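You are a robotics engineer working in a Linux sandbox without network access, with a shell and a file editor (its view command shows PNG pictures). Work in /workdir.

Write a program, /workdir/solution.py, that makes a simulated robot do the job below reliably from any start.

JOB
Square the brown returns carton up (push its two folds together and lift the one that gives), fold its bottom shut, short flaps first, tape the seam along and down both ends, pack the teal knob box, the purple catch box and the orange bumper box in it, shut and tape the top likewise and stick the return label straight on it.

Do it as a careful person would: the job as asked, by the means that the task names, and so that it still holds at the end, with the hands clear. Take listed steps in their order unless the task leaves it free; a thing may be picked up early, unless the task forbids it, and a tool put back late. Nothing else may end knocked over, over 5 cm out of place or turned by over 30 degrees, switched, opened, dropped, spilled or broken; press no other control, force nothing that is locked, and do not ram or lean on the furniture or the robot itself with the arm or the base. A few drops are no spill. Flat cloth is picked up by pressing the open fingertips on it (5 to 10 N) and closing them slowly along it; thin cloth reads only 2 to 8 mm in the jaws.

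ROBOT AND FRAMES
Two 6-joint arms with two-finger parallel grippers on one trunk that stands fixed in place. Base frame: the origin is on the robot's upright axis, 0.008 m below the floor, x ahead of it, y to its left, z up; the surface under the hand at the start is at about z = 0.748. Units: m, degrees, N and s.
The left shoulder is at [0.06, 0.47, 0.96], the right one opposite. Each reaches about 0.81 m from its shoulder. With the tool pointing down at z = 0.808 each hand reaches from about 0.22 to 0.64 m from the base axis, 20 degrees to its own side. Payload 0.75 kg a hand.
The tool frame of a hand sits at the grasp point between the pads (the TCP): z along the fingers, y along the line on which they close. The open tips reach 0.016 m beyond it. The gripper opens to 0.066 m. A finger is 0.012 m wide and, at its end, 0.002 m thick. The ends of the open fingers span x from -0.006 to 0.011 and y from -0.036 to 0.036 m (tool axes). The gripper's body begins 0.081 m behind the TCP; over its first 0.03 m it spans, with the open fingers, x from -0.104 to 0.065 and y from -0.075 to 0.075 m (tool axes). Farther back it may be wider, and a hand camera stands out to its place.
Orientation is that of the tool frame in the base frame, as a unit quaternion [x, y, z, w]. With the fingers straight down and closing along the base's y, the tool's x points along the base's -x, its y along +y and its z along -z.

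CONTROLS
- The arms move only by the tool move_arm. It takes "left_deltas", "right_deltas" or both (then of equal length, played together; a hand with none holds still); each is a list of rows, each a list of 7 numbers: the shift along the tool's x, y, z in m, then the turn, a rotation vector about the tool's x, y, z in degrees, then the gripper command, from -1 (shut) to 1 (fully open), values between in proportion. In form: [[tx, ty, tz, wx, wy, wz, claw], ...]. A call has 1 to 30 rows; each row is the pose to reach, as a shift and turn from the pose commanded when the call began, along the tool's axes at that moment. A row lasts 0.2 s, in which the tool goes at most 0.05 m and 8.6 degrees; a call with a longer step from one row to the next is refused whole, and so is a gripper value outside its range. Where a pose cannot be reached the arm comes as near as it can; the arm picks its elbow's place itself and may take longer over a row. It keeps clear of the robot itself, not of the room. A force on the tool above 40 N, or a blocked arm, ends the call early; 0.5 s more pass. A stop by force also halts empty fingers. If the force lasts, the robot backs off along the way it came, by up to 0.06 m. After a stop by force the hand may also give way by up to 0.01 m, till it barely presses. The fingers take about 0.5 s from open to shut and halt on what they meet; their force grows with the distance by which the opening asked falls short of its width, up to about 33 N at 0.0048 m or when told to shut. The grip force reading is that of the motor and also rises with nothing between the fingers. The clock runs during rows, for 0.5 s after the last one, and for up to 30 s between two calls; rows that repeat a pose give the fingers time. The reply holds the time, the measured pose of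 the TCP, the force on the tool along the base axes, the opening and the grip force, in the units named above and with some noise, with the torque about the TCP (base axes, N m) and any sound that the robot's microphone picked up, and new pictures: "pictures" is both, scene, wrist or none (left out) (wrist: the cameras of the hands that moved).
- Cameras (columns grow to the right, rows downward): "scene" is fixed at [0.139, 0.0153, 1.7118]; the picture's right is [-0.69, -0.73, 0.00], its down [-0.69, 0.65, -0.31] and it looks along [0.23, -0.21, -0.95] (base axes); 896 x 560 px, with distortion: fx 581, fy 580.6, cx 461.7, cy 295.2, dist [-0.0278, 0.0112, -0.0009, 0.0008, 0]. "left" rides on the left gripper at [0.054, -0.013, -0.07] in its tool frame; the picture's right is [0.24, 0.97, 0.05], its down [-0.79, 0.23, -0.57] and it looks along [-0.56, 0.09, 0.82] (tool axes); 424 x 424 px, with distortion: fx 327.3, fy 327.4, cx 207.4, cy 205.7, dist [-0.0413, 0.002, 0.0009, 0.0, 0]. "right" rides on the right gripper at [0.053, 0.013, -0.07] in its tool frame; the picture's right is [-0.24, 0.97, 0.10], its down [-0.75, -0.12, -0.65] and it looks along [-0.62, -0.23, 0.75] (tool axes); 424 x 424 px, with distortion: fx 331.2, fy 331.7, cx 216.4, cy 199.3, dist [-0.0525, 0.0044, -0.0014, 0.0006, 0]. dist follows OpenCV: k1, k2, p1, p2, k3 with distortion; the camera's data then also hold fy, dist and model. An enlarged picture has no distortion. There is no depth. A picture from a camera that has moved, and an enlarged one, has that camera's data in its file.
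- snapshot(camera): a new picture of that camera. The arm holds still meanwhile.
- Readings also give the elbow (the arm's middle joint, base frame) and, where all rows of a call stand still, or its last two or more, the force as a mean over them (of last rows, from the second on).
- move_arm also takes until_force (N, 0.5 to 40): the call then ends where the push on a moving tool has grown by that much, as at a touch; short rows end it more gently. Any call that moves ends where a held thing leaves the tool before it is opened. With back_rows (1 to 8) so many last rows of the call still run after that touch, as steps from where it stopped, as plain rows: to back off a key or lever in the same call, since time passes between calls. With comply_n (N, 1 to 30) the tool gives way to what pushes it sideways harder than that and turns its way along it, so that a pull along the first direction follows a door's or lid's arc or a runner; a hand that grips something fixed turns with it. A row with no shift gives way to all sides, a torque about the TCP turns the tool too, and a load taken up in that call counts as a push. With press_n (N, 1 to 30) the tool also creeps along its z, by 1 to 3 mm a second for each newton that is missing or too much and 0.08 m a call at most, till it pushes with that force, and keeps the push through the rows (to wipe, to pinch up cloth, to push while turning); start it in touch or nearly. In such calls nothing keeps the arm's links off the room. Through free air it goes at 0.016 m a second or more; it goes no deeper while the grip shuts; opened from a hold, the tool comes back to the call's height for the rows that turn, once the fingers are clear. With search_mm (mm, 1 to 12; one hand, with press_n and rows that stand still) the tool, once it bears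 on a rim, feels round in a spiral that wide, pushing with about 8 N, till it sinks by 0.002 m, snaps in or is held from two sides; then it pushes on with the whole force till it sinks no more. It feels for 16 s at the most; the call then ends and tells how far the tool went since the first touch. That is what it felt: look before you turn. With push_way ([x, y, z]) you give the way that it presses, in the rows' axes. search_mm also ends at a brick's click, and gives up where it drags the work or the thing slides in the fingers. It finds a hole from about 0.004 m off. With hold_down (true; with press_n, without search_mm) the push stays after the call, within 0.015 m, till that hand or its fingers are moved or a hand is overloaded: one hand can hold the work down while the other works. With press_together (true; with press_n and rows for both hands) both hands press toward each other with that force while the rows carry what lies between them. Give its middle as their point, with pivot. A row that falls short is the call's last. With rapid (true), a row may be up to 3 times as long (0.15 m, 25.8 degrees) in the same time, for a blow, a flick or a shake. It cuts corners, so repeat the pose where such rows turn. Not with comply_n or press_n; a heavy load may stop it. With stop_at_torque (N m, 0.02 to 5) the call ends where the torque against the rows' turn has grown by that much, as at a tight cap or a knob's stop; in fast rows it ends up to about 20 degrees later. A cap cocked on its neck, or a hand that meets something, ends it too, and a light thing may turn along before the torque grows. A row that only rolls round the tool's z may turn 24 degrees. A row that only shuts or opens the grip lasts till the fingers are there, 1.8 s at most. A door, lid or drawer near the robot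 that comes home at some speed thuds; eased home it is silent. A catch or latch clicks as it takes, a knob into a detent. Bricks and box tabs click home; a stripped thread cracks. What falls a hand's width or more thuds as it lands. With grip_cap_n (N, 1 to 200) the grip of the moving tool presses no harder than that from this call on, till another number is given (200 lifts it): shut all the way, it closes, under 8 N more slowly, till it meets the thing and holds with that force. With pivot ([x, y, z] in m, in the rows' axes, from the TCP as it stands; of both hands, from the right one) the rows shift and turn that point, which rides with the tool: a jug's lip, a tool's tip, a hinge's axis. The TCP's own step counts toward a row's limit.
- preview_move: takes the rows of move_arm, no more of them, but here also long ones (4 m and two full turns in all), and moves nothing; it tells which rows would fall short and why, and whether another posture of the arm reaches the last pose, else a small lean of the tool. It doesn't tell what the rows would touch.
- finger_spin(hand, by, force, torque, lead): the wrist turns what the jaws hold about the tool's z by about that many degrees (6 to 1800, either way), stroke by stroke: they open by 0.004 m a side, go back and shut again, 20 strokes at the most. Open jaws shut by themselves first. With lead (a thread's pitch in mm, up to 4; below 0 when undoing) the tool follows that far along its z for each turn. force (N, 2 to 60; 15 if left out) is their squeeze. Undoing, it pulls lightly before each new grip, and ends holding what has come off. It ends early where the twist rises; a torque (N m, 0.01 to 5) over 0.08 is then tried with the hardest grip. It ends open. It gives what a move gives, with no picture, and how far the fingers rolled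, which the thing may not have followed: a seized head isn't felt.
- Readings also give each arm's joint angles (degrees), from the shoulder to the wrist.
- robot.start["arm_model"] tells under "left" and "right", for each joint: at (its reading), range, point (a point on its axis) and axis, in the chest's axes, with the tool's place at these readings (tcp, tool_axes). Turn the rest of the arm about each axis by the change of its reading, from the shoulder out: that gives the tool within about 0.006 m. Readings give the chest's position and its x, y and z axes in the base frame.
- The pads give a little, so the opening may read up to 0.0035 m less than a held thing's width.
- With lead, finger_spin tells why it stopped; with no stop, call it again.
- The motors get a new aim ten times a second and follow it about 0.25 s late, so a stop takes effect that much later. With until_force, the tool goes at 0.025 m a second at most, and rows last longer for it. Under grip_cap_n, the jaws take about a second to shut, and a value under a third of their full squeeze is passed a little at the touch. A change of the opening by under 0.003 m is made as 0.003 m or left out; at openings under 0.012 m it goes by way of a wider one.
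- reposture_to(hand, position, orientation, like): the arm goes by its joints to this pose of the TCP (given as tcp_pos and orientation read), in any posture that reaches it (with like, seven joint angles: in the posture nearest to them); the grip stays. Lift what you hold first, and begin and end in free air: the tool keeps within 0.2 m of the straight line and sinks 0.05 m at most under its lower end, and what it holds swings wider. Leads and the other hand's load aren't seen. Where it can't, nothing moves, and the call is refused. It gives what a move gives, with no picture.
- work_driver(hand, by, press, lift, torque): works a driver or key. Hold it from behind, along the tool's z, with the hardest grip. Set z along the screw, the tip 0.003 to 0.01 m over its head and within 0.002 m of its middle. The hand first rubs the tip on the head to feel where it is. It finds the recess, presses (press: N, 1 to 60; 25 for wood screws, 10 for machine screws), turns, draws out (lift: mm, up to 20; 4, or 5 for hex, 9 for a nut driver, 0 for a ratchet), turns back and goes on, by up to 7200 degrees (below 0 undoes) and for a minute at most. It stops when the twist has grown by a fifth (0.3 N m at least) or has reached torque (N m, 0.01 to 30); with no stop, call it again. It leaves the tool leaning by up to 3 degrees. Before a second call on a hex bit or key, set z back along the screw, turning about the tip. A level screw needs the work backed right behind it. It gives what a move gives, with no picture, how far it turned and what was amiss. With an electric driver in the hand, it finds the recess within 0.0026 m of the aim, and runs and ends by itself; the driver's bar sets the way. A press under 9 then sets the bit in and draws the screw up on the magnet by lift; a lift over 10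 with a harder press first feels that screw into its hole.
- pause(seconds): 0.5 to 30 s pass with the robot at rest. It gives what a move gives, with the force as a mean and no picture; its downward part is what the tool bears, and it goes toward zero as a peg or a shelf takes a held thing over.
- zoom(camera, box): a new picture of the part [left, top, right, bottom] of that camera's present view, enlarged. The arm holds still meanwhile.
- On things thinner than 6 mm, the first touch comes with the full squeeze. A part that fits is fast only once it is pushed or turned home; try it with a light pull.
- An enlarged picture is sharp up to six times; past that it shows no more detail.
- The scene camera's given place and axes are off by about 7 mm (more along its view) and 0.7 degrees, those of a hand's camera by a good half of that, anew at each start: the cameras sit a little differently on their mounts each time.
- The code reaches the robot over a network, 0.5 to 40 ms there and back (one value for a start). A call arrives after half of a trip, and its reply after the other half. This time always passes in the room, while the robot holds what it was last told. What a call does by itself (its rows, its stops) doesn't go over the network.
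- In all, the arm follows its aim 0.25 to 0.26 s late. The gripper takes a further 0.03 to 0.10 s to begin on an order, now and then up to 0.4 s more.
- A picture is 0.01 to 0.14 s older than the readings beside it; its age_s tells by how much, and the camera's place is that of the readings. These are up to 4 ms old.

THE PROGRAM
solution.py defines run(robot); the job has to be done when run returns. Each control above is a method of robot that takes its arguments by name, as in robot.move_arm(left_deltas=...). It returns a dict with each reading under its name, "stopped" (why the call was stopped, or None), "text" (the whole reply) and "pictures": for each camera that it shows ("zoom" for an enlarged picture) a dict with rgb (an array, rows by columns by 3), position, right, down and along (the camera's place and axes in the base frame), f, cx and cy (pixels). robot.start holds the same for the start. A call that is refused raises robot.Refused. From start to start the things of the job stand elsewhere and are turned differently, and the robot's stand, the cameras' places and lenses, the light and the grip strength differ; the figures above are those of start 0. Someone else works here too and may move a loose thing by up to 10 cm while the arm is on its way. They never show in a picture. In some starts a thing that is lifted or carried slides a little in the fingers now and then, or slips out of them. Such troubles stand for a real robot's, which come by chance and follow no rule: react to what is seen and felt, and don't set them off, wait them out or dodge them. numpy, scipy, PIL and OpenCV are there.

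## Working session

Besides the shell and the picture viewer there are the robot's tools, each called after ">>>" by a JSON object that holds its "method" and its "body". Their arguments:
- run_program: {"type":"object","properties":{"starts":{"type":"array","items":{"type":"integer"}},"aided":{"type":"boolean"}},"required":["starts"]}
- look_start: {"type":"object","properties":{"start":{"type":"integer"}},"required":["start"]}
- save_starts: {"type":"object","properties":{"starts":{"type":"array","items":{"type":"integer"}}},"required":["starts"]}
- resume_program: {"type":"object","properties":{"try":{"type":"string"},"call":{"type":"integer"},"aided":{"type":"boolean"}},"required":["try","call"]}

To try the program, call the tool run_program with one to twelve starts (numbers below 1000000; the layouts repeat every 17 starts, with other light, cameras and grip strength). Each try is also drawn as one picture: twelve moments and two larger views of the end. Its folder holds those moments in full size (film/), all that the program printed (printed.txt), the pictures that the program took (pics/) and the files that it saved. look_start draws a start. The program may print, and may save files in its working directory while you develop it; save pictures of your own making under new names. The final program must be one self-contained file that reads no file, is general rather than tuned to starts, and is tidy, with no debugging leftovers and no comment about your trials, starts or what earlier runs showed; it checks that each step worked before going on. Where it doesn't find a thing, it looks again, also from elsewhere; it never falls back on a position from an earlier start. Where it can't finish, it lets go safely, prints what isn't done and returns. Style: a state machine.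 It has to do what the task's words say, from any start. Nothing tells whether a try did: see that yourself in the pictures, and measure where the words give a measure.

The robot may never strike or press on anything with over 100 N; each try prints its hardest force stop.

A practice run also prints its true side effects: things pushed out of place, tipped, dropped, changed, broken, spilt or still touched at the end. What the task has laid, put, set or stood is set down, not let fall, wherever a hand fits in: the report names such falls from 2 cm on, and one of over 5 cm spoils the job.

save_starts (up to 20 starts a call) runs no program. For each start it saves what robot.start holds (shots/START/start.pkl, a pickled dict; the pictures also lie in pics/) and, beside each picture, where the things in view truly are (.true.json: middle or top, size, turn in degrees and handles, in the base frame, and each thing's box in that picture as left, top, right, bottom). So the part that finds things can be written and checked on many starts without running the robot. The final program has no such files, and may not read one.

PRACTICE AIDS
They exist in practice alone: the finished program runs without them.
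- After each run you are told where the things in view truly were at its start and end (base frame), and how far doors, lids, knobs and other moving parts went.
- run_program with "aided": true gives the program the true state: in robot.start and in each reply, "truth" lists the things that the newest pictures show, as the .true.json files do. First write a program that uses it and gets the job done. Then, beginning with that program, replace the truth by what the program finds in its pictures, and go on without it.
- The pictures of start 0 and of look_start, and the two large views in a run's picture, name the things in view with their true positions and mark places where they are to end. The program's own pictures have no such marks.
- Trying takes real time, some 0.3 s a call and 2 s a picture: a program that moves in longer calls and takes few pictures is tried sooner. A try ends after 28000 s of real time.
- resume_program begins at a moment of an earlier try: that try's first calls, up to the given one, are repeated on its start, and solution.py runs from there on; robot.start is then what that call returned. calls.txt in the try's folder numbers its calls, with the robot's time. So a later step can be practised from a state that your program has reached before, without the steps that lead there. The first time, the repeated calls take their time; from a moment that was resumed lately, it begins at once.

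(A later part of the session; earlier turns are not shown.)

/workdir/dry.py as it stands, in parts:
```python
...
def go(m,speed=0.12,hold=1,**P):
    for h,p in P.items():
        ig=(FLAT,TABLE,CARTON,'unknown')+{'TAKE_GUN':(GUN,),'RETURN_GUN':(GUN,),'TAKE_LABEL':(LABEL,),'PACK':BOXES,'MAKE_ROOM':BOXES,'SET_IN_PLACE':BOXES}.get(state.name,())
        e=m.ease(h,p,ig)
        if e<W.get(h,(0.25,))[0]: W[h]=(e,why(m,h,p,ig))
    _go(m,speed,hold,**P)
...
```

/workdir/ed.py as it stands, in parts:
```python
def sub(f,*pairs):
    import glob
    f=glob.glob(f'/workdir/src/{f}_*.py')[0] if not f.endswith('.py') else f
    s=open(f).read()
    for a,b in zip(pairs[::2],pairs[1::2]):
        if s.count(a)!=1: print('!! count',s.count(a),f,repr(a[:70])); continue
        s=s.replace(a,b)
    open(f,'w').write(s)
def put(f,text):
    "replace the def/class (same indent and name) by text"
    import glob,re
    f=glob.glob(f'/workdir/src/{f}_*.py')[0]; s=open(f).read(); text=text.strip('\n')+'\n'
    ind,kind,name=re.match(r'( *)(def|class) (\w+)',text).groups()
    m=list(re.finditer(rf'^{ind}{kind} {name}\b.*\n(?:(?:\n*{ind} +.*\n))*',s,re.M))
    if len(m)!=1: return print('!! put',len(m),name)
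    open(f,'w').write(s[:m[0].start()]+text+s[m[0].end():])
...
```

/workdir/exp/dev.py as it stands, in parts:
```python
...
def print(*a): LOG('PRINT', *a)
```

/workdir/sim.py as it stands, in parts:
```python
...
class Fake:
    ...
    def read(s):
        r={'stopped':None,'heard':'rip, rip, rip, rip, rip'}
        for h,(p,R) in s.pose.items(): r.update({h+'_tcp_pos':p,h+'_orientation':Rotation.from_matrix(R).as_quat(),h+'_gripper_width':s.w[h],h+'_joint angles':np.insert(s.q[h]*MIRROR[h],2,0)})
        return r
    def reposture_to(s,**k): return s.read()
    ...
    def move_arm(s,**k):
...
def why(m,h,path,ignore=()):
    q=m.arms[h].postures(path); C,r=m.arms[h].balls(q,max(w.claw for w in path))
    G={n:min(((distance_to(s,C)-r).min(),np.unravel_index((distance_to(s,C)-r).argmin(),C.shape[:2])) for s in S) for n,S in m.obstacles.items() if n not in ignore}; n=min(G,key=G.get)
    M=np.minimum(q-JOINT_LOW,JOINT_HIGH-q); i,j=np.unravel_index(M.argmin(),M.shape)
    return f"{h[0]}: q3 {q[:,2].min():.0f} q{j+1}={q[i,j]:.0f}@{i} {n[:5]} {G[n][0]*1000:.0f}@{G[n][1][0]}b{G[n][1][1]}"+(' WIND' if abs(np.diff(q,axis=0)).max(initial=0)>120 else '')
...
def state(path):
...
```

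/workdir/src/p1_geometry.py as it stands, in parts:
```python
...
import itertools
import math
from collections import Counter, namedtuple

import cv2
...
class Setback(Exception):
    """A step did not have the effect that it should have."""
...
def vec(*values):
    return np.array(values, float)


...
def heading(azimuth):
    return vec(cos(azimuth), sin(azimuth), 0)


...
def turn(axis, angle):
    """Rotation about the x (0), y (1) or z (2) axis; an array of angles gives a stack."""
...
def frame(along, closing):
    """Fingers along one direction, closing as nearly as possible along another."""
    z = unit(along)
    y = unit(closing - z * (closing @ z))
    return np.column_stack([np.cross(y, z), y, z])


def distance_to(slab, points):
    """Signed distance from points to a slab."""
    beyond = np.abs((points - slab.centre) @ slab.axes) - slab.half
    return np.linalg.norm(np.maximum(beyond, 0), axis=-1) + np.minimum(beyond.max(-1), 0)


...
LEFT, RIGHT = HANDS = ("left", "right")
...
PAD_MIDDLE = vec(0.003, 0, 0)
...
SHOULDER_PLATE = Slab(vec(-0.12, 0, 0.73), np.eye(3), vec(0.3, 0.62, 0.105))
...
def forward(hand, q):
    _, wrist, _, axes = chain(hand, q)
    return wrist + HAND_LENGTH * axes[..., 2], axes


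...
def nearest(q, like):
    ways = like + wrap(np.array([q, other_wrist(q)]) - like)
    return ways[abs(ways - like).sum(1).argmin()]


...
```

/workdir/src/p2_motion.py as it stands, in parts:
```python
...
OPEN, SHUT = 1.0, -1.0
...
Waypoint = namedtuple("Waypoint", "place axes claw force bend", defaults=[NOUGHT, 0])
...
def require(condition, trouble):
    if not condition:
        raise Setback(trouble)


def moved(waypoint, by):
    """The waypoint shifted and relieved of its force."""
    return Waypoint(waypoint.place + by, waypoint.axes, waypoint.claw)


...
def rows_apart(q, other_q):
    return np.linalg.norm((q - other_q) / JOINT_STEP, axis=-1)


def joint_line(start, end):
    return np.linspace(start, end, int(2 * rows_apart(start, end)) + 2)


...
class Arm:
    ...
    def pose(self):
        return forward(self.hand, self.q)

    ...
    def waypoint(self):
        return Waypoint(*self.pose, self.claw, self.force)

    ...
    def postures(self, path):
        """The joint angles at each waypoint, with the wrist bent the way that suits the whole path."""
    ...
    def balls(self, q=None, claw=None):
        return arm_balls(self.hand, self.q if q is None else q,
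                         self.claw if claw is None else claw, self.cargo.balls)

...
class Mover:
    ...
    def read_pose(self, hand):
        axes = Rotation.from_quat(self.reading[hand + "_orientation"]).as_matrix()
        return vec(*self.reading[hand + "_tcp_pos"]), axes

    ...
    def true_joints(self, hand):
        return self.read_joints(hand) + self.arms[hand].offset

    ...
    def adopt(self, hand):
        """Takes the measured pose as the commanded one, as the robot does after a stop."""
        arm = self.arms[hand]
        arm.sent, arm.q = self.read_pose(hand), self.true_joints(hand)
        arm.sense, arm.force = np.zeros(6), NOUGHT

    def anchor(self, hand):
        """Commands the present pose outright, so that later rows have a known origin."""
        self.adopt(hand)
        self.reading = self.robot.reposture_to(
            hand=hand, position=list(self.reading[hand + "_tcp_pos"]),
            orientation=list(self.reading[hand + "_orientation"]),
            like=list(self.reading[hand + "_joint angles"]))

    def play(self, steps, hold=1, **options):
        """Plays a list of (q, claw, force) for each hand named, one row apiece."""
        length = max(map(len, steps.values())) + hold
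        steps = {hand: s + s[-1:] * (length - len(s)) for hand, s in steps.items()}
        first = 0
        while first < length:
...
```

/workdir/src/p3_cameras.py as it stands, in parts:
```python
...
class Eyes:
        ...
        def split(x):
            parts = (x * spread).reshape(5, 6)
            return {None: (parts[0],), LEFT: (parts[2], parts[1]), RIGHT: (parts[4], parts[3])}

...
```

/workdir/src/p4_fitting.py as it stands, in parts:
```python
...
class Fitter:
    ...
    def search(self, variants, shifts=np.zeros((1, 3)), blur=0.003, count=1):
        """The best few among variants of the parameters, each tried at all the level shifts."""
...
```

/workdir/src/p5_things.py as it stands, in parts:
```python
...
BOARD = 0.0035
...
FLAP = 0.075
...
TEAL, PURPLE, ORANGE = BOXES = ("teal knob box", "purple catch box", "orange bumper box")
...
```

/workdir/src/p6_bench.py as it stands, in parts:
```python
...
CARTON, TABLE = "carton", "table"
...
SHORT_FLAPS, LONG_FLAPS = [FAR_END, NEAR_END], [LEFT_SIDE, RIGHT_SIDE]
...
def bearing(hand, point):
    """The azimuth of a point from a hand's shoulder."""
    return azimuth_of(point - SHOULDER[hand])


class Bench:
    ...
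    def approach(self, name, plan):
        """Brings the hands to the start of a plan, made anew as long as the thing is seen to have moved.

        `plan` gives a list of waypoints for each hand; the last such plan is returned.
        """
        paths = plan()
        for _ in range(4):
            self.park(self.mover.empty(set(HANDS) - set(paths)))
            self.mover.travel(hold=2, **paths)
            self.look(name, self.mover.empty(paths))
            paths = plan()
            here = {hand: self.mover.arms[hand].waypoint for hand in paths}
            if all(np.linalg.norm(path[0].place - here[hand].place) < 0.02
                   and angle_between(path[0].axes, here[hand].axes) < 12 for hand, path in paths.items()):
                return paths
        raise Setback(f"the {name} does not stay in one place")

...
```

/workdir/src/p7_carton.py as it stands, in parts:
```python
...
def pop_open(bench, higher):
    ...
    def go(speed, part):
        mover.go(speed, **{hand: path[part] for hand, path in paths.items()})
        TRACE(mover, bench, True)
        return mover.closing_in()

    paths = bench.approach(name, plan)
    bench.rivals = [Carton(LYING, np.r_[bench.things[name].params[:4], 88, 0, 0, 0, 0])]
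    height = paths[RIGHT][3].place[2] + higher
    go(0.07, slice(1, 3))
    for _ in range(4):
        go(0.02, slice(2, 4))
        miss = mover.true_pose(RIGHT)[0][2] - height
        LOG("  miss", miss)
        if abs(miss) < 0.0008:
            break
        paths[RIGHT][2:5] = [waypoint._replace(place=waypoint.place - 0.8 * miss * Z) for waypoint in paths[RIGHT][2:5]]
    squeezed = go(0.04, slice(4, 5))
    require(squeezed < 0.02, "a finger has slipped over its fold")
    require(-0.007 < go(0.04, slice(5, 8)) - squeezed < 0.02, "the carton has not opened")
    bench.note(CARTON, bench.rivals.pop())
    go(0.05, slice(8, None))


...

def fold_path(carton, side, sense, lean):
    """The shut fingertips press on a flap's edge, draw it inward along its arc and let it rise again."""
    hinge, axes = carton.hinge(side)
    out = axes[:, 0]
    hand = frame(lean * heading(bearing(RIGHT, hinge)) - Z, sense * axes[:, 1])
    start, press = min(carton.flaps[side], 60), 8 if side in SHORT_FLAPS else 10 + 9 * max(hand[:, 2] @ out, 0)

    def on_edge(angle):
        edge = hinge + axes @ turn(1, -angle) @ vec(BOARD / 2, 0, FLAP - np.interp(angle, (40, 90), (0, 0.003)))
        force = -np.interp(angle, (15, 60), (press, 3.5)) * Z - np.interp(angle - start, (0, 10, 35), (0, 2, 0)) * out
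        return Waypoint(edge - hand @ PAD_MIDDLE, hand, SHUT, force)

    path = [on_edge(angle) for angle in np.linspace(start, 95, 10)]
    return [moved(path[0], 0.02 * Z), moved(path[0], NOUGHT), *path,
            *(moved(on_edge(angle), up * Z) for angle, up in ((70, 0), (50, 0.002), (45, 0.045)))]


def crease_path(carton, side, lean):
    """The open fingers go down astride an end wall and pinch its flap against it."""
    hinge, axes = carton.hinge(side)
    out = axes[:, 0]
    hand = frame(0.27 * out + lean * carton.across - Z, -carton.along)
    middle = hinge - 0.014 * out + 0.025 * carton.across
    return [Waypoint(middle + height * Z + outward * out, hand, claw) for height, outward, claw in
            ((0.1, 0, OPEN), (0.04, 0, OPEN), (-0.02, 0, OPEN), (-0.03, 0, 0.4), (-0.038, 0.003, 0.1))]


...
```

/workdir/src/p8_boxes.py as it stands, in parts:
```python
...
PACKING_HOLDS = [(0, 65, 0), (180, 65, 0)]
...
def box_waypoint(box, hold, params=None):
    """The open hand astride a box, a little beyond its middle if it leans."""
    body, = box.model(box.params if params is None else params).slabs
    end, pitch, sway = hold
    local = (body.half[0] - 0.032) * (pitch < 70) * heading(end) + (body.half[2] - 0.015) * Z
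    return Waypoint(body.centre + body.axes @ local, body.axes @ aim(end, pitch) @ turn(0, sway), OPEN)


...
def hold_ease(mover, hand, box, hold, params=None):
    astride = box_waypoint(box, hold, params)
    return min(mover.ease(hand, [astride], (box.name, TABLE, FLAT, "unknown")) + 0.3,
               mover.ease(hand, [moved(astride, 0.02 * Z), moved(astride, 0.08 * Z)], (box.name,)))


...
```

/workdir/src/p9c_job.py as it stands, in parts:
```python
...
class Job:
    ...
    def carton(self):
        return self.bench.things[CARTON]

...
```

View /workdir/v/a.jpg

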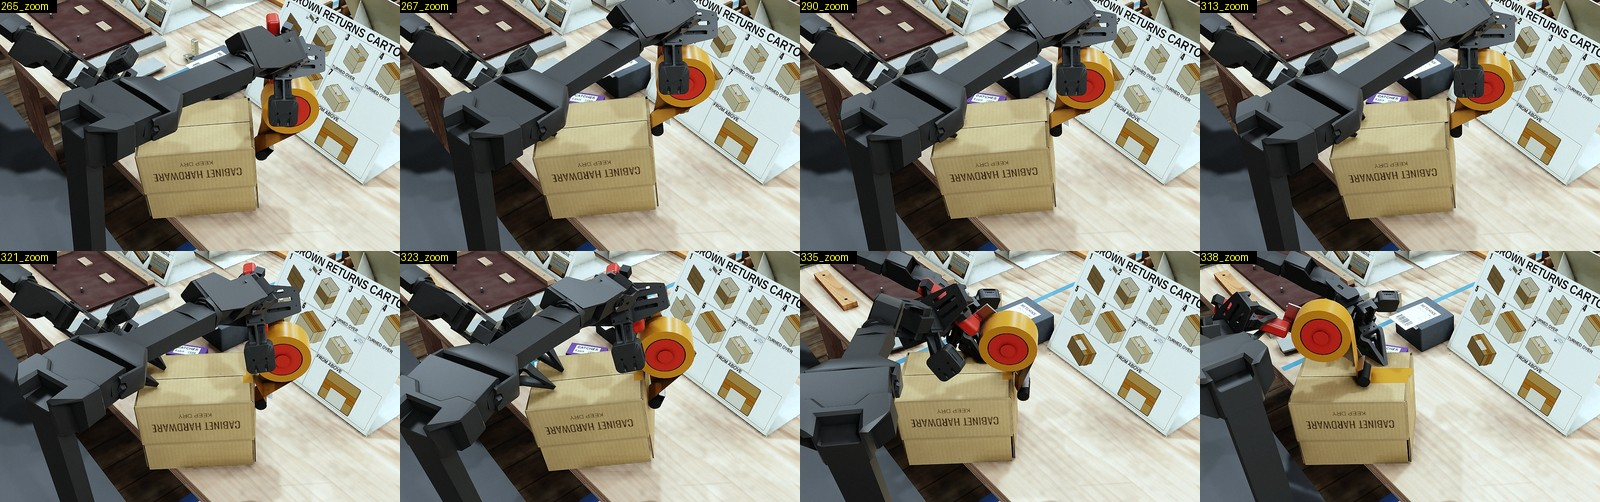

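```bash
cd /workdir && W=150 ./G 14 562 584 | cut -c1-120; grep -n "zoom\|snap" runs/080_start14/calls.txt | tail -16 | cut -d: -f2 | tr '\n' ';'; ./P 080_start14 4 400 553 571 573 574 575 577 579 582; ls runs/080_start14/pics | tail -14 | tr '\n' ' '
```

```text
[562 1062] find tape gun (.450 -.484 64 .745 1.000) .491 | [.455 -.481 .772] 63.0
[562 1062] == TAKE_LABEL
[567 1075] find return label (.532 .124 .947 .745 1.000) .56 | [.534 .127 .818] -89.0
[571 1084] T [0,0,0] [0,0,0] | BT=91 FT=91 LT=95 LW=90 [.412 -.102 .795] y-36.0 t90
[571 1084] == STICK_LABEL
[574 1088] carton (.361 -.166 -37 .745 92 93 89 93 90) .282 | BB=90 BT=91 FB=90 FT=91 LB=90 LT=95 LW=90 RT=95 [.412 -.10
[576 1092] T [0,1,0] [-2,-2,-1] | BB=90 BT=91 FB=90 FT=91 LB=90 LT=95 LW=90 RT=95 [.412 -.102 .795] y-36.0 t90
[578 1096] T [4,3,-1] [-1,2,5] | BB=90 BT=91 FB=90 FT=91 LB=90 LT=95 LW=90 RT=95 [.413 -.101 .795] y-36.0 t90
[582 1102] T [-2,1,3] [-1,2,0] | BB=90 BT=91 FB=90 FT=91 LB=90 LT=95 LW=90 RT=95 [.413 -.101 .795] y-36.0 t90
[582 1102] == RUB_LABEL
[582 1102] == WITHDRAW
[584 1109] == DONE
534 990.4 s zoom;536 996.4 s zoom;544 1017.5 s zoom;547 1030.2 s zoom;551 1035.0 s zoom;553 1039.1 s zoom;561 1061.7 s zoom;562 1061.7 s snapshot;566 1075.2 s zoom;567 1075.2 s snapshot;571 1084.1 s zoom;573 1088.1 s zoom;574 1088.1 s snapshot;576 1091.9 s zoom;578 1096.5 s zoom;582 1101.5 s zoom;617_left.json 617_left.png 621_zoom.json 621_zoom.png 623_zoom.json 623_zoom.png 624_right.json 624_right.png 626_zoom.json 626_zoom.png 628_zoom.json 628_zoom.png 632_zoom.json 632_zoom.png Traceback (most recent call last):
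  File "/workdir/./P", line 7, in <module>
    subprocess.run(['./mont.py','v/a.jpg',*sys.argv[2:4],*[M[int(c)] for c in sys.argv[4:]]])
                                                           ~^^^^^^^^
KeyError: 575
```

```bash
cd /workdir && ./P 080_start14 3 520 553 571 574 576 578 582; cat src/p3_cameras.py | sed -n 1,125p
```

```text
# ---------------------------------------------------------------- cameras

PLAN_LOW, PLAN_HIGH = vec(0.12, -0.8), vec(0.85, 0.45)  # corners of the area that is searched


class View:
    """A picture with its camera's pose, and the balls of the arms that may hide things in it."""

    def __init__(self, picture, hand=None, read_joints=None, claws=None):
        self.rgb = np.ascontiguousarray(picture["rgb"], np.uint8)
        self.focal = vec(picture["f"], picture.get("fy", picture["f"]))
        self.middle = vec(picture["cx"], picture["cy"])
        self.distortion = vec(*picture.get("dist", [0] * 5))
        left, _, right = np.linalg.svd(np.column_stack([picture[k] for k in ("right", "down", "along")]))
        self.stated = self.place, self.axes = vec(*picture["position"]), left @ right
        self.hand, self.read_joints, self.claws = hand, read_joints, claws
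        self.balls = np.zeros((0, 3)), np.zeros(0)
        self.fields = {}

    def corrected(self, mount, offset=None):
        """The camera's true pose, given the errors of its mount and of its arm's joints."""
        place, axes = self.stated
        if self.hand is None:
            return place + mount[:3], to_matrix(mount[3:]) @ axes
        q = self.read_joints[self.hand]
        tips, hand_axes = forward(self.hand, np.array([q, q + offset]))
        return (tips[1] + hand_axes[1] @ ((place - tips[0]) @ hand_axes[0] + mount[:3]),
                hand_axes[1] @ to_matrix(mount[3:]) @ hand_axes[0].T @ axes)

    def project(self, points):
        local = (points - self.place) @ self.axes
        xy = np.clip(local[..., :2] / np.maximum(local[..., 2:], 1e-3), -1.3, 1.3)
        square = (xy ** 2).sum(-1, keepdims=True)
        k1, k2, p1, p2, _ = self.distortion
        skew = vec(p2, p1)
        bent = xy * (1 + k1 * square + k2 * square ** 2 + 2 * (xy @ skew)[..., None]) + square * skew
        return bent * self.focal + self.middle

    def sees(self, points, slabs=()):
        """Which points lie in the picture and behind neither the robot nor one of the slabs."""
        pixels = self.project(points)
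        seen = ((pixels > 3) & (pixels < vec(*self.rgb.shape[1::-1]) - 4)).all(-1)
        seen &= ~behind_balls(self.place, points, self.balls[0], 1.15 * self.balls[1])
        return seen & ~behind_slabs(self.place, points, [SHOULDER_PLATE, *slabs])


def sample(image, pixels):
    """Values of an image at a two-dimensional array of pixel positions."""
    return cv2.remap(image, pixels.astype(np.float32), None, cv2.INTER_LINEAR,
                     borderMode=cv2.BORDER_REPLICATE)


def behind_balls(eye, points, centres, radii):
    rays, centres = points - eye, centres - eye
    lengths = np.linalg.norm(rays, axis=-1, keepdims=True)
    along = rays / lengths @ centres.T
    nearest = np.clip(along, 0, lengths)
    squares = (centres ** 2).sum(1)
    return ((squares - 2 * along * nearest + nearest ** 2 < radii ** 2) & (squares > 1.5 * radii ** 2)).any(-1)


def behind_slabs(eye, points, slabs):
    rays = unit(eye - points)
    hidden = np.zeros(points.shape[:-1], bool)
    for slab in slabs:
        start, way = (points - slab.centre) @ slab.axes, rays @ slab.axes + 1e-12
        ends = (np.multiply.outer((-1, 1), np.ones_like(way)) * (slab.half - 1e-4) - start) / way
        hidden |= ends.max(0).min(-1) > np.maximum(ends.min(0).max(-1), 0)
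    return hidden


def level_grid(low, high, height, step):
    """Points of a level rectangle: x grows down the rows and y along the columns."""
    x, y = np.meshgrid(np.arange(low[0], high[0], step), np.arange(low[1], high[1], step), indexing="ij")
    return np.dstack([x, y, np.full_like(x, height)])


def plan_view(views, height):
    """The table from far above, blended from the views; what lies at `height` comes out sharp."""
    step, far = 0.006, 100.0
    grid = level_grid(PLAN_LOW, PLAN_HIGH, height, step)
    total, weights = 0, 1e-3
    for view in views:
        rays = view.place - grid
        detail = view.focal[0] * rays[..., 2] / (rays ** 2).sum(2)
        inside = cv2.blur(cv2.erode(view.sees(grid).astype(np.float32), np.ones((7, 7))), (7, 7))
        pixels, weight = (cv2.resize(coarse, None, fx=4, fy=4) for coarse in (view.project(grid), inside * detail))
        total, weights = total + sample(view.rgb, pixels) * weight[..., None], weights + weight[..., None]
    return View(dict(rgb=total / weights, f=4 * far / step, cx=1.5, cy=1.5, position=(*PLAN_LOW, height + far),
                     right=Y, down=X, along=-Z))


def track_features(views):
    """Features seen in three views or more: for each sighting its track, its view and its ray."""
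    low, step, height = vec(0.15, -0.75, 0), 0.001, 0.76
    grid = level_grid(low, (0.95, 0.6), height, step)
    sift, matcher = cv2.SIFT_create(2500, contrastThreshold=0.008), cv2.BFMatcher()
    found = []
    for view in views:
        flat = sample(cv2.cvtColor(view.rgb, cv2.COLOR_RGB2GRAY), view.project(grid))
        mask = cv2.resize(view.sees(grid[4::8, 4::8]).astype(np.uint8), flat.shape[::-1])
        keys, looks = sift.detectAndCompute(flat, cv2.erode(mask, np.ones((9, 9))))
        spots = np.array([(k.pt[1] * step, k.pt[0] * step, height) for k in keys]).reshape(-1, 3) + low
        local = (spots - view.place) @ view.axes
        found.append((spots, local / local[:, 2:], looks, vec(*(k.angle for k in keys))))
    first = np.cumsum([0] + [len(f[0]) for f in found])
    links = [np.zeros((0, 2), int)]
    for i, j in itertools.combinations(range(len(views)), 2):
        (spots_i, rays_i, looks_i, turns_i), (spots_j, rays_j, looks_j, turns_j) = found[i], found[j]
        if min(len(spots_i), len(spots_j)) < 12 or views[i].hand is views[j].hand is None:
            continue
        a, b = np.array([(m.queryIdx, m.trainIdx) for m, rival in matcher.knnMatch(looks_i, looks_j, k=2)
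                         if m.distance < 0.75 * rival.distance], int).reshape(-1, 2).T
        near = (np.linalg.norm(spots_i[a] - spots_j[b], axis=1) < 0.18) & (abs(wrap(turns_i[a] - turns_j[b])) < 20)
        if near.sum() < 10:
            continue
        a, b = a[near], b[near]
        agree = cv2.findEssentialMat(rays_i[a, :2], rays_j[b, :2], np.eye(3), cv2.RANSAC, 0.999, 0.003)[1]
        if agree is not None and agree.sum() >= 9:
            links.append(np.c_[first[i] + a, first[j] + b][agree[:, 0] > 0])
    links = np.vstack(links)
    track = connected_components(coo_matrix((np.ones(len(links)), links.T), (first[-1],) * 2))[1]
    source = np.repeat(np.arange(len(views)), np.diff(first))
    sightings = np.bincount(track)
    distinct = np.bincount(np.unique(np.c_[track, source], axis=0)[:, 0])
```

View /workdir/v/a.jpg

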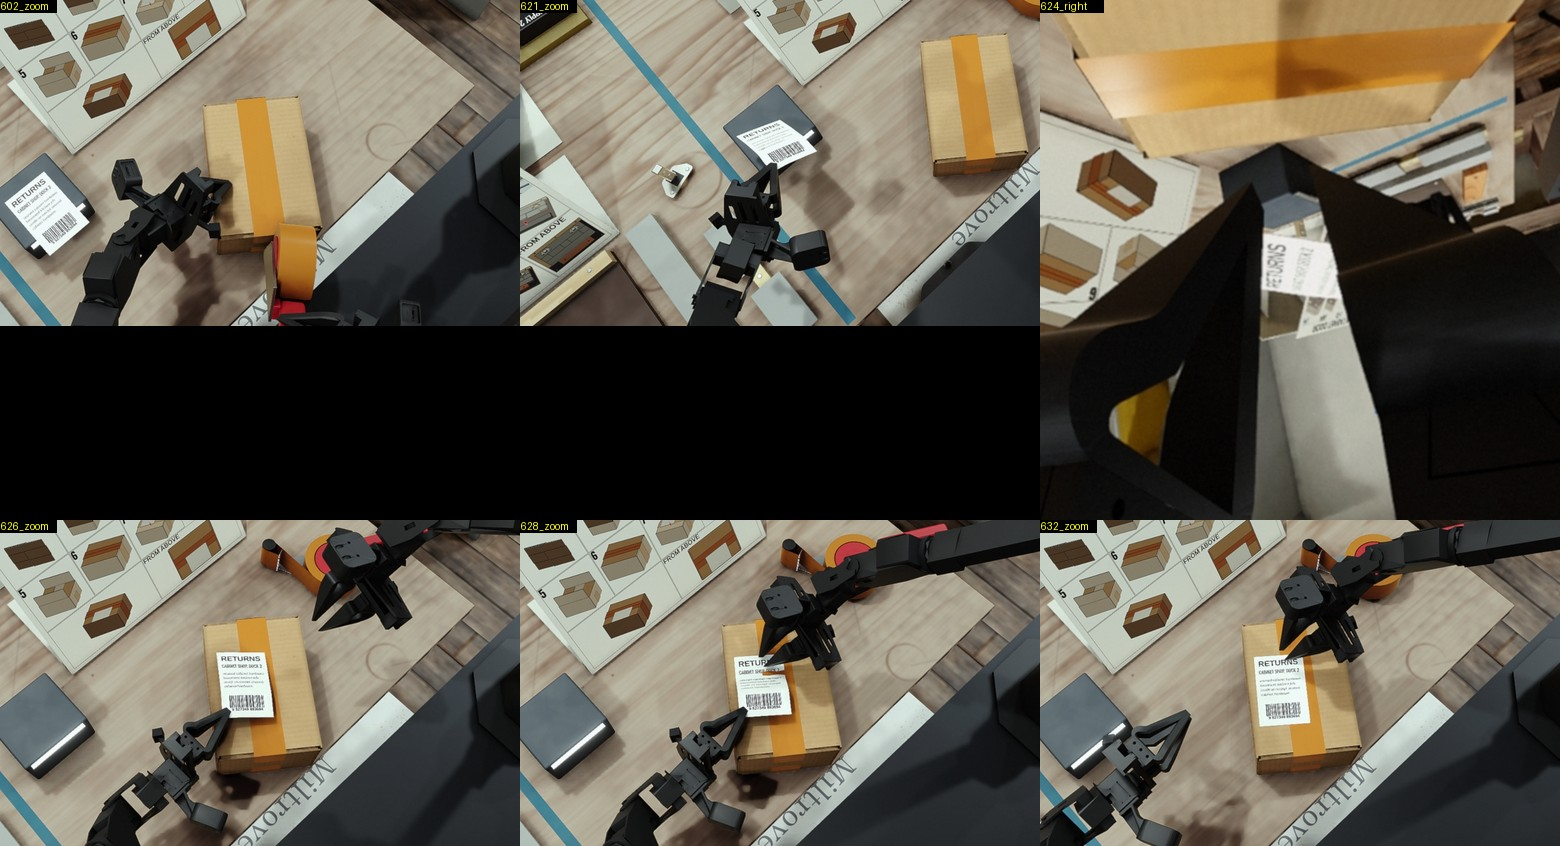

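```bash
cd /workdir && grep -n "^import\|^from" src/p1_geometry.py; grep -n "PAD_MIDDLE =\|^GUN_ROLL\|^ROLLER_RADIUS\|^SHOULDER_PLATE\|^LABEL_\|^FEEDER\|^CAMERA_PLACE" src/*.py | cut -d: -f3-; python3 ed.py aim frame; cat dry.py | head -30
cat > _e.py <<'E'
from ed import *
sub('p1','import math\n','import math\nimport re\n')
put('p2','''    def anchor(self, hand):
        """Commands the present pose outright, so that later rows have a known origin."""
        for _ in range(4):
            self.adopt(hand)
            try:
                self.reading = self.robot.reposture_to(
                    hand=hand, position=list(self.reading[hand + "_tcp_pos"]),
                    orientation=list(self.reading[hand + "_orientation"]), like=list(self.reading[hand + "_joint angles"]))
                return
            except self.robot.Refused:  # the hand is too near the robot's body
                away = (0.008 * (X + Z) @ self.read_pose(hand)[1]).tolist()
                self.reading = self.robot.move_arm(**{hand + "_deltas": [[*away, 0, 0, 0, self.arms[hand].claw]] * 2})
''')
put('p2','''    def play(self, steps, hold=1, tries=3, **options):
        """Plays a list of (q, claw, force) for each hand named, one row apiece."""
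        length = max(map(len, steps.values())) + hold
        steps = {hand: s + s[-1:] * (length - len(s)) for hand, s in steps.items()}
        for first in range(0, length, 30):
            rows = {hand + "_deltas": self.arms[hand].rows(s[first:first + 30]) for hand, s in steps.items()}
            self.reading = self.robot.move_arm(**rows, **options)
            self.sounds += str(self.reading.get("heard") or "").replace(",", " ").split()
            if self.reading["stopped"]:
                for hand in steps:
                    self.adopt(hand)
                raise Setback(f"the move was stopped: {self.reading['stopped']}")
            if short := re.search(r"out of reach.*?row (\\d+)", self.reading["text"]):
                return self.play_on({hand: s[min(first + int(short[1]), length - 1):] for hand, s in steps.items()}, tries - 1)
        for hand in steps:
            self.arms[hand].q = nearest(self.arms[hand].q, self.true_joints(hand))

    def play_on(self, steps, tries):
        """Takes up the steps that were left when a row fell short."""
        for hand in steps:
            self.anchor(hand)
        if tries and all(rows_apart(self.arms[hand].q, s[0][0]) < 8 for hand, s in steps.items()):
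            self.play({hand: [(q, *s[0][1:]) for q in joint_line(self.arms[hand].q, s[0][0])] + s
                       for hand, s in steps.items()}, 0, tries)
        else:
            require(all(np.linalg.norm(forward(hand, s[-1][0])[0] - self.arms[hand].pose[0]) < 0.012
                        for hand, s in steps.items()), "a move fell short")
''')
put('p7','''def fold_path(carton, side, sense, lean):
    """The shut fingers press on a flap's edge, draw it inward along its arc and let it rise again.

    Where they point outward, the edge would slip off their tips, so their flank bears on it.
    """
    hinge, axes = carton.hinge(side)
    out = axes[:, 0]
    hand = frame(lean * heading(bearing(RIGHT, hinge)) - Z, sense * axes[:, 1])
    hooked = hand[:, 2] @ out > 0.15
    corner = PAD_MIDDLE - hooked * 0.006 * np.sign(hand[:, 0] @ out) * X
    flank = corner + 0.55 * (corner - PAD_MIDDLE) - hooked * 0.01 * Z
    start, press = min(carton.flaps[side], 60), 8 if hooked or side in SHORT_FLAPS else 11

    def on_edge(angle):
        bent = np.interp(angle, (35, 80), (0, 1))
        edge = hinge + axes @ turn(1, -angle) @ vec(BOARD / 2, 0, FLAP - bent * (0.003 + 0.004 * hooked))
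        force = -np.interp(angle, (15, 60), (press, 3.5)) * Z - np.interp(angle - start, (0, 10, 35), (2 * hooked, 2, 0)) * out
        return Waypoint(edge - hand @ (flank + bent * (corner - flank)), hand, SHUT, force)

    path = [on_edge(angle) for angle in np.linspace(start, 97 if side in SHORT_FLAPS else 94, 10)]
    return [moved(path[0], 0.02 * Z + hooked * 0.008 * (Z + out)), moved(path[0], hooked * 0.003 * out), *path,
            *(moved(on_edge(angle), up * Z) for angle, up in ((70, 0), (50, 0.002), (45, 0.045)))]
''')
sub('p7','((0.1, 0, OPEN), (0.04, 0, OPEN), (-0.02, 0, OPEN), (-0.03, 0, 0.4), (-0.038, 0.003, 0.1))]',
 '''((0.1, 0.016, OPEN), (0.046, 0.016, OPEN), (0.026, 0.005, OPEN), (0.005, 0.001, OPEN), (-0.02, 0, OPEN),
             (-0.03, 0, 0.4), (-0.038, 0.003, 0.1))]''',
 'def crease_path(carton, side, lean):\n    """The open fingers go down astride an end wall and pinch its flap against it."""',
 'def crease_path(carton, side, lean):\n    """The open fingers go down astride an end wall, along its flap\'s arc, and pinch the flap against it."""',
 '''    go(0.07, slice(1, 3))
    for _ in range(4):
        go(0.02, slice(2, 4))
''','''    for _ in range(4):
        go(0.07, slice(1, 3))
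        go(0.02, slice(3, 4))
''',
 '''        paths[RIGHT][2:5] = [waypoint._replace(place=waypoint.place - 0.8 * miss * Z) for waypoint in paths[RIGHT][2:5]]
''','''        paths[RIGHT][2:5] = [waypoint._replace(place=waypoint.place - 0.8 * miss * Z) for waypoint in paths[RIGHT][2:5]]
        go(0.04, slice(2, 3))
''')
E
./B DONE; sed -i "s/r={'stopped':None,/r={'text':'','stopped':None,/" sim.py
cat > /tmp/t.py <<'E'
exec(open('/workdir/sim.py').read())
j=state('/workdir/runs/080_start0/state_317.pkl'); b=j.bench; m=b.mover; box=b.things[ORANGE]
for hold in PACKING_HOLDS:
    w=box_waypoint(box,hold); print(hold, hold_ease(m,RIGHT,box,hold), why(m,RIGHT,[w],(ORANGE,TABLE,'unknown')), m.arms[RIGHT].postures([w]))
    C,r=m.arms[RIGHT].balls(m.arms[RIGHT].postures([w])[0]); print(np.round((distance_to(SHOULDER_PLATE,C)-r)*1000))
    print(np.round(C[[8,11,15,14,17]],3).tolist())
E
export OMP_NUM_THREADS=1 OPENBLAS_NUM_THREADS=1; python3 /tmp/t.py; grep "^\[321," runs/080_start0/readings.txt
```

```text
6:import contextlib
7:import enum
8:import functools
9:import itertools
10:import math
11:from collections import Counter, namedtuple
13:import cv2
14:import numpy as np
15:from scipy.optimize import least_squares
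16:from scipy.sparse import coo_matrix
17:from scipy.sparse.csgraph import connected_components, dijkstra
18:from scipy.spatial.transform import Rotation
PAD_MIDDLE = vec(0.003, 0, 0)
CAMERA_PLACE = vec(0.054, 0, -0.086)
SHOULDER_PLATE = Slab(vec(-0.12, 0, 0.73), np.eye(3), vec(0.3, 0.62, 0.105))
LABEL_HALF, LABEL_HEIGHT = vec(0.057, 0.038, 0.0002), 0.075
FEEDER = Slab(vec(0.0295, 0, 0.0372), np.eye(3), vec(0.0545, 0.06, 0.0372))  # from under the label's middle
GUN_ROLL, GUN_ROLLER = vec(0.036, 0.009, 0), vec(0.141, -0.051, 0)
LABEL_GRIP = vec(-0.046, 0.026, 0)  # from its middle: the corner that overhangs the feeder
def aim(azimuth, pitch, roll=0):
    """Fingers toward an azimuth, `pitch` below level; without roll they close horizontally."""
    return turn(2, azimuth) @ turn(1, 90 + pitch) @ turn(2, roll)

def frame(along, closing):
    """Fingers along one direction, closing as nearly as possible along another."""
    z = unit(along)
    y = unit(closing - z * (closing @ z))
    return np.column_stack([np.cross(y, z), y, z])

# dry.py k0 step [STOP]: kinematic dry run of the whole job
exec(open('/workdir/sim.py').read())
import traceback
S={}; W={}; IM=[]
def SPOT(*a): S[tuple(a[0])]=a[1]
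def LOG(*a):
    if a[0]=='spot' and S.get(c:=sys._getframe(2).f_code.co_name)!=str(a): S[c]=str(a); print('    spot',sys._getframe(2).f_code.co_name[:4],a[1][:3],round(a[2],1))
    elif a[0]=='shift': print('    shift',a[1][:4],a[2][:3],round(a[3],1),a[4][0])
    elif a[0]=='reach': print('   ',*a)
    elif a[0]=='drag' and a[1].any(): print('   ',*a)
def sighted_grip(b,g): return g
_go=Mover.go
def go(m,speed=0.12,hold=1,**P):
    for h,p in P.items():
        ig=(FLAT,TABLE,CARTON,'unknown')+{'TAKE_GUN':(GUN,),'RETURN_GUN':(GUN,),'TAKE_LABEL':(LABEL,),'PACK':BOXES,'MAKE_ROOM':BOXES,'SET_IN_PLACE':BOXES}.get(state.name,())
        e=m.ease(h,p,ig)
        if e<W.get(h,(0.25,))[0]: W[h]=(e,why(m,h,p,ig))
    _go(m,speed,hold,**P)
Mover.go=go
for k in (eval(sys.argv[1]) if len(sys.argv)>1 else LAYS):
    b=bench(k); job=Job.__new__(Job); job.__init__(Fake()); job.mover,job.bench=b.mover,b; r=b.mover.robot; state=State.MAKE_ROOM; print('LAYOUT',k); W.clear(); t0=time.time(); n=0
    try:
        while state!=State.DONE:
            t=time.time(); new=getattr(job,state.name.lower())()
            r.warn+=[w[1] for w in W.values()]; W.clear()
            if r.warn or time.time()-t>15: print('   ',state.name,r.warn,round(time.time()-t)); r.warn=[]
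            state=new; n+=1; assert n<40
    except Exception as e: print('    FAIL',state.name,r.warn,' < '.join(f.name+':'+str(f.lineno) for f in traceback.extract_tb(e.__traceback__)[:0:-1]),repr(e))
    IM.append(plot(b,title=f'{k} {state.name}'))
    cv2.imwrite(f'v/lay{k}.png',IM[-1])
built
(0, 65, 0) 0.31046641430579963 r: q3 59 q2=55@0 shoul 1@0b15 [[ 75.399  55.187  58.939 -16.146  44.553  36.907]]
[ 47.  35.  19.   4.  94.  89.  80.  65.  68.  44.  18.   2.  35.  59.  89.   1.  80. 104. 205. 185. 164. 143. 122. 101. 187. 167. 146. 125. 104.  83.]
[[0.27, 0.065, 0.86], [0.191, 0.136, 0.86], [0.203, 0.069, 0.832], [0.2, 0.066, 0.96], [0.281, 0.156, 0.931]]
(180, 65, 0) -3.964978671319243 r: q3 11 q3=11@0 shoul -4@0b7 [[  69.096   78.793   11.227    9.566  113.186 -156.845]]
[ 55.  57.  61.  60.   8.   3.  -1.  -1.  10.  30.  58.  81.  59.  88. 120.  71.  66.  62.  83.  83.  85.  90.  97. 106.  65.  65.  65.  65.  65.  65.]
[[0.206, 0.097, 0.86], [0.284, 0.026, 0.86], [0.273, 0.093, 0.832], [0.276, 0.096, 0.96], [0.195, 0.006, 0.931]]
[321, [0.2711, 0.4727, 1.0417], [-2.3, -0.3, -3.4], 0.066, [0.2533, 0.1318, 0.7777], [0.0, 2.9, 3.4], 0.066]
```

```bash
cd /workdir && cat src/p4_fitting.py; sed -n '/^def label_/,/^$/p; /^class Thing/,$p' src/p5_things.py | sed -n 1,110p; sed -n '/^class Eyes/,/def calibrate/p' src/p3_cameras.py
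```

```text
# ---------------------------------------------------------------- fitting outlines to pictures

# Points along a thing's edges, the edges' directions there, and the slabs that may hide them.
Outline = namedtuple("Outline", "points tangents slabs")


@functools.cache
def cube_edges(counts):
    rows = [(np.roll(((2 * i + 1) / count - 1, a, b), axis), np.roll(X, axis))
            for axis, count in enumerate(counts) for i in range(count) for a in (-1, 1) for b in (-1, 1)]
    return tuple(map(np.array, zip(*rows)))


def slab_outline(slab, counts):
    """A slab's edges, with `counts` points on each one that runs along its three axes."""
    points, tangents = cube_edges(counts)
    return Outline(slab.centre + points * slab.half @ slab.axes.T, tangents @ slab.axes.T, [slab])


def line_outline(start, end, count):
    points = start + np.outer((np.arange(count) + 0.5) / count, end - start)
    return Outline(points, np.tile(unit(end - start), (count, 1)), [])


def sheet_outline(slab, counts):
    """The four edges of a thin slab's upper face."""
    corners = [slab.centre + slab.axes @ (slab.half * (a, b, 1)) for a, b in ((1, 1), (-1, 1), (-1, -1), (1, -1))]
    return assemble([line_outline(corners[i - 1], corners[i], counts[1 - i % 2]) for i in range(4)] + [solid(slab)])


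def solid(slab):
    return Outline(np.zeros((0, 3)), np.zeros((0, 3)), [slab])


def ring_outline(centre, radius, count):
    spokes = turn(2, np.arange(count) * 360 / count)
    return Outline(centre + radius * spokes[..., 0], spokes[..., 1], [])


def placed(slab, origin, axes):
    return Slab(origin + axes @ slab.centre, axes @ slab.axes, slab.half)


def assemble(parts, origin=np.zeros(3), axes=np.eye(3)):
    """Joins outlines that are given in a thing's own frame and sets them in the base frame."""
    points, tangents, slabs = zip(*parts)
    return Outline(origin + np.vstack(points) @ axes.T, np.vstack(tangents) @ axes.T,
                   [placed(slab, origin, axes) for slab in itertools.chain(*slabs)])


def edge_field(view, blur):
    """For each pixel, how clearly an edge runs through it, as a vector at twice its angle."""
    blur = round(blur)
    if blur and blur not in view.fields:
        view.fields[blur] = cv2.GaussianBlur(edge_field(view, 0), None, blur)
    elif blur not in view.fields:
        tone = cv2.GaussianBlur(np.log(view.rgb.astype(np.float32) + 25), None, 0.8)
        tone = tone @ np.float32([(0.33, 1.1, -0.8), (0.34, 0, 1.6), (0.33, -1.1, -0.8)])
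        tone[..., 1:] = cv2.GaussianBlur(tone[..., 1:], None, 0.8)
        dx, dy = (cv2.Sobel(tone, -1, *order, scale=1 / 8) for order in ((1, 0), (0, 1)))
        xx, yy, xy = (cv2.GaussianBlur(v.sum(2), None, 0.5) for v in (dx * dx, dy * dy, dx * dy))
        around = cv2.dilate(xx + yy, np.ones((5, 5))) + 4 * np.quantile(xx + yy, 0.4) + 2e-4
        view.fields[0] = np.dstack([yy - xx, -2 * xy]) / around[..., None].astype(np.float32)
    return view.fields[blur]


def trace(view, outline, others):
    """The part of an outline that a view shows: which points, their pixels and their directions there."""
    seen = view.sees(outline.points, [*outline.slabs, *others])
    pixels = view.project(outline.points[seen])
    return seen, pixels, unit(view.project(outline.points[seen] + 0.001 * outline.tangents[seen]) - pixels + 1e-9)


def agreement(field, pixels, ways):
    """How well the edges at pixels (tries by points) run along the points' directions."""
    values = cv2.remap(field, pixels.astype(np.float32), None, cv2.INTER_LINEAR)
    return values[..., 0] * (ways[:, 0] ** 2 - ways[:, 1] ** 2) + values[..., 1] * 2 * ways[:, 0] * ways[:, 1]


def pixels_per_metre(view, outline):
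    return view.focal[0] / np.linalg.norm(outline.points.mean(0) - view.place)


class Fitter:
    """Fits a model, which turns parameters (x, y, yaw and more) into an outline, to some views."""

    def __init__(self, model, views, others=()):
        self.model, self.views, self.others = model, views, others

    def traces(self, outline):
        traces = [(view, *trace(view, outline, self.others)) for view in self.views]
        return [t for t in traces if t[1].sum() > 3]

    def support(self, params):
        """The mean agreement of the visible edge points, lowered where few are visible."""
        outline = self.model(params)
        scores = [agreement(edge_field(view, 0), pixels[None], ways)[0]
                  for view, _, pixels, ways in self.traces(outline)]
        return sum(map(np.sum, scores)) / (sum(map(len, scores)) + 0.05 * len(outline.points))

    def search(self, variants, shifts=np.zeros((1, 3)), blur=0.003, count=1):
        """The best few among variants of the parameters, each tried at all the level shifts."""
        scores = np.zeros((len(variants), len(shifts)))
        for score, params in zip(scores, variants):
            outline = self.model(params)
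            for view, seen, _, ways in self.traces(outline):
                scale = pixels_per_metre(view, outline)
                thin = slice(None, None, 1 + len(ways) * len(shifts) // 100000)
                pixels = view.project(outline.points[seen][thin] + shifts[:, None])
                score += agreement(edge_field(view, blur * scale), pixels, ways[thin]).mean(1) * len(ways) * scale ** 0.5
        best = []
        for flat in np.argsort(-scores, axis=None)[:3000]:
            variant, shift = divmod(flat, len(shifts))
            params = np.r_[variants[variant][:2] + shifts[shift, :2], variants[variant][2:]]
            if all(np.linalg.norm((params - other)[:3] / (0.015, 0.015, 10)) > 1 for other in best):
                best.append(params)
                if len(best) == count:
                    break
        return best

    def refine(self, params, leeway, reaches=(0.004, 0.003, 0.002, 0.0015, 0.001, 0.001)):
        """Draws the outline onto the nearest edges; `leeway` is how far each parameter may be off."""
        free = np.diag(leeway)[leeway > 0]
        change = np.zeros(len(free))
        for reach in reaches:
            outline = self.model(params + change @ free)
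            nudged = np.array([self.model(params + change @ free + 0.01 * step).points for step in free])
            stiffness, pull = np.eye(len(free)), -change
            for view, seen, pixels, ways in self.traces(outline):
                normals = ways[:, ::-1] * (-1, 1)
                width = max(reach * pixels_per_metre(view, outline), 1.2)
                offsets = np.linspace(-2.5, 2.5, 31)[:, None]
                profile = agreement(edge_field(view, 0), pixels + width * offsets[..., None] * normals, ways)
                weights = np.maximum(profile, 0) ** 3 * np.exp(-offsets ** 2 / 2)
                total = weights.sum(0) + 1e-6
                clarity = weights.max(0) / (weights.max(0) + 0.05) / 3
                rates = ((view.project(nudged[:, seen]) - pixels) * normals).sum(2) / (0.01 * width)
                stiffness += rates * clarity @ rates.T
                pull = pull + rates * clarity @ (1.4 * (weights * offsets).sum(0) / total)
            change += np.linalg.solve(stiffness, pull)
        return params + change @ free

    def locate(self, guesses, leeway, radius, turns=(0,), step=0.004, count=1):
        """The best fit within a radius of some guesses, tried at the given changes of yaw."""
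        span = math.ceil(radius / step) * step
        shifts = level_grid((-span, -span), (span + 1e-6,) * 2, 0, step).reshape(-1, 3)
        variants = [guess + by * np.eye(len(guess))[2] for guess in guesses for by in turns]
        return max((self.refine(start, leeway) for start in self.search(variants, shifts, 0.4 * step, count)),
                   key=self.support)


class Thing:
    """Something on the table: its model, where it was last seen and how it is found.

    `top` is the height of its plainest edges, `yaws` the ways it may be turned, `hue` its
    colour if it is told by that, `least_x` the least x at which it is looked for and `stray` how far
    from where it was last seen.
    """

    def __init__(self, name, model, top, yaws, hue=None, least_x=0.17, stray=0.5):
        self.name, self.model, self.top, self.yaws, self.hue = name, model, top, yaws, hue
        self.least_x, self.stray = least_x, stray
        self.params = None

    @property
    def pose(self):
        return pose_of(self.params)

    @property
    def outline(self):
        return self.model(self.params)

    @property
    def slabs(self):
        return self.outline.slabs

    def guesses(self, views, table, others):
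        """Likely parameters, from sliding the outline over the whole table at each yaw."""
        plan = plan_view(views, table + self.top)
        field = cv2.resize(edge_field(plan, 1), None, fx=0.5, fy=0.5, interpolation=cv2.INTER_AREA)
        spots = level_grid(PLAN_LOW - 0.0015, (1, 1), table, 0.003)[:field.shape[0], :field.shape[1]]
        allowed, scale = spots[..., 0] > self.least_x, 1
        for slab in others:
            allowed &= distance_to(slab, spots) > 0.008
        if self.params is not None:
            allowed &= np.linalg.norm(spots - self.pose[0], axis=2) < self.stray
            scale = self.params[4]
        areas = colour_patches(plan.rgb[::2, ::2], self.hue, allowed) if self.hue else [allowed]
        peaks = []
        for yaw in self.yaws:
            outline = self.model(vec(0, 0, yaw, 0, scale))
            level = (abs(outline.points[:, 2] - self.top) < 0.012) & (abs(outline.tangents[:, 2]) < 0.95)
            reach = math.ceil(abs(outline.points[level, :2]).max() / 0.003)
            down, across, _ = outline.tangents[level].T
            kernel = np.zeros((2 * reach + 1, 2 * reach + 1, 2), np.float32)
            rows, columns = (outline.points[level, :2] / 0.003 + reach).round().astype(int).T
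            kernel[rows, columns] = np.c_[across ** 2 - down ** 2, 2 * across * down]
            scores = sum(cv2.filter2D(field[..., i], -1, kernel[..., i]) for i in (0, 1))
            for area in areas:
                best = np.unravel_index(np.where(area, scores, -np.inf).argmax(), scores.shape)
                peaks.append((scores[best], vec(*spots[best][:2], yaw, table, scale)))
        guesses = []
        for _, guess in sorted(peaks, key=lambda peak: -peak[0]):
            if all(np.linalg.norm((guess - other)[:3] / (0.015, 0.015, 8)) > 1 for other in guesses):
                guesses.append(guess)
        return guesses[:4]

    def find(self, views, table, others):
        """Updates the parameters from the views; tells how well they show the thing (0: not at all)."""
        fitter = Fitter(self.model, views, others)
        leeway = vec(0.01, 0.01, 4, 0, 0.05 if self.hue and self.params is None else 0)
        enough = 0.42 if self.hue else 0.24
        fit = None if self.params is None else fitter.refine(self.params, leeway)
        if fit is None or fitter.support(fit) < 1.4 * enough:
            other = max((fitter.locate([guess], leeway, 0.02) for guess in self.guesses(views, table, others)), key=fitter.support)
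            if fit is None or fitter.support(other) > 1.15 * fitter.support(fit):
                fit = other
        LOG("find", self.name, fit, fitter.support(fit))
        if fitter.support(fit) < enough:
            return 0
        self.params = fit
        return fitter.support(fit)


FLAT = "flat carton"
GUN, LABEL, GUIDE = FIXTURES = ("tape gun", "return label", "leaflet")
TEAL, PURPLE, ORANGE = BOXES = ("teal knob box", "purple catch box", "orange bumper box")


def things_of_the_job():
    return {thing.name: thing for thing in (
        Thing(FLAT, rigid(flat_shape()), 0.008, np.arange(-135, -44, 1.2), stray=0.14),
        Thing(GUN, rigid(assemble([GUN_SHAPE], GUN_HALF_THICKNESS * Z)), 0.052, range(-90, 91, 2)),
        Thing(LABEL, rigid(feeder_shape()), LABEL_HEIGHT, range(-60, 61, 3), stray=0.14),
        Thing(GUIDE, rigid(sheet_outline(LEAFLET, (12, 40))), 0.002, np.arange(-25, 26, 1.2), least_x=0.45),
        Thing(TEAL, scaled_box(vec(0.09, 0.052, 0.036)), 0.036, range(0, 180, 5), (178, 24)),
        Thing(PURPLE, scaled_box(vec(0.1, 0.05, 0.034)), 0.034, range(0, 180, 5), (278, 36)),
        Thing(ORANGE, scaled_box(vec(0.08, 0.045, 0.03)), 0.03, range(0, 180, 5), (27, 18)))}


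def table_height(points):
    """The height under which most features lie on the table, the flat carton or the label."""
    heights = np.arange(0.72, 0.765, 0.0005)
    counts = [np.exp(-((points[:, 2] - level - heights[:, None]) / 0.002) ** 2).sum(1)
              for level in (0, FOLD_HEIGHT + BOARD, LABEL_HEIGHT)]
    return heights[np.sqrt(counts).sum(0).argmax()]


def table_edge(views, table, slabs):
    """The x of the table's near edge ahead of the right arm: the farthest strong line across."""
    plan = plan_view(views, table)
    tone = cv2.GaussianBlur(np.log(plan.rgb.astype(np.float32) + 25), None, 1.5)
    shown = cv2.erode(plan.rgb.max(2), np.ones((15, 15)))
    contrasts = []
    for slant in np.arange(-0.2, 0.2, 0.01):
        lines = level_grid((0.16, -0.5), (0.42, 0.3), table, 0.004)
        lines[..., 0] += slant * (lines[..., 1] + 0.15)
        bare = (sample(shown, plan.project(lines)) > 0) & np.all([distance_to(s, lines) > 0.02 for s in slabs], axis=0)
        step = sample(tone, plan.project(lines + 0.004 * X)) - sample(tone, plan.project(lines - 0.004 * X))
        contrasts.append((np.minimum(np.linalg.norm(step, axis=2), 0.6) * bare).sum(1) / (bare.sum(1) + 30))
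    contrast = np.max(contrasts, axis=0)
class Eyes:
    """Takes pictures and knows the errors of the cameras' stated poses."""

    def __init__(self, mover):
        self.mover = mover
        self.mount = np.zeros(6)
        self.overview = self.view(mover.robot.start["pictures"]["scene"])

    def view(self, picture, hand=None):
        joints = {h: self.mover.read_joints(h) for h in HANDS}
        claws = {h: claw_for(self.mover.opening(h)) for h in HANDS}
        return self.correct(View(picture, hand, joints, claws))

    def correct(self, view):
        arms = self.mover.arms
        errors = (arms[view.hand].mount, arms[view.hand].offset) if view.hand else (self.mount,)
        view.place, view.axes = view.corrected(*errors)
        balls = [arm_balls(h, view.read_joints[h] + arms[h].offset, view.claws[h], arms[h].cargo.balls) for h in HANDS]
        view.balls = tuple(map(np.concatenate, zip(*balls)))
        return view

    def wrist(self, hand):
        return self.view(self.mover.robot.snapshot(camera=hand)["pictures"][hand], hand)

    def scene(self, centre, radius):
        """The scene camera's enlarged view of a ball of space."""
        whole = self.overview
        size = vec(*whole.rgb.shape[1::-1]) - 1
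        half = whole.focal * radius / np.linalg.norm(centre - whole.place)
        middle = np.clip(whole.project(centre), 20, size - 20)
        box = [int(v) for v in np.clip([middle - half, middle + half], 0, size).ravel()]
        return self.view(self.mover.robot.zoom(camera="scene", box=box)["pictures"]["zoom"])

    def calibrate(self, views):
```

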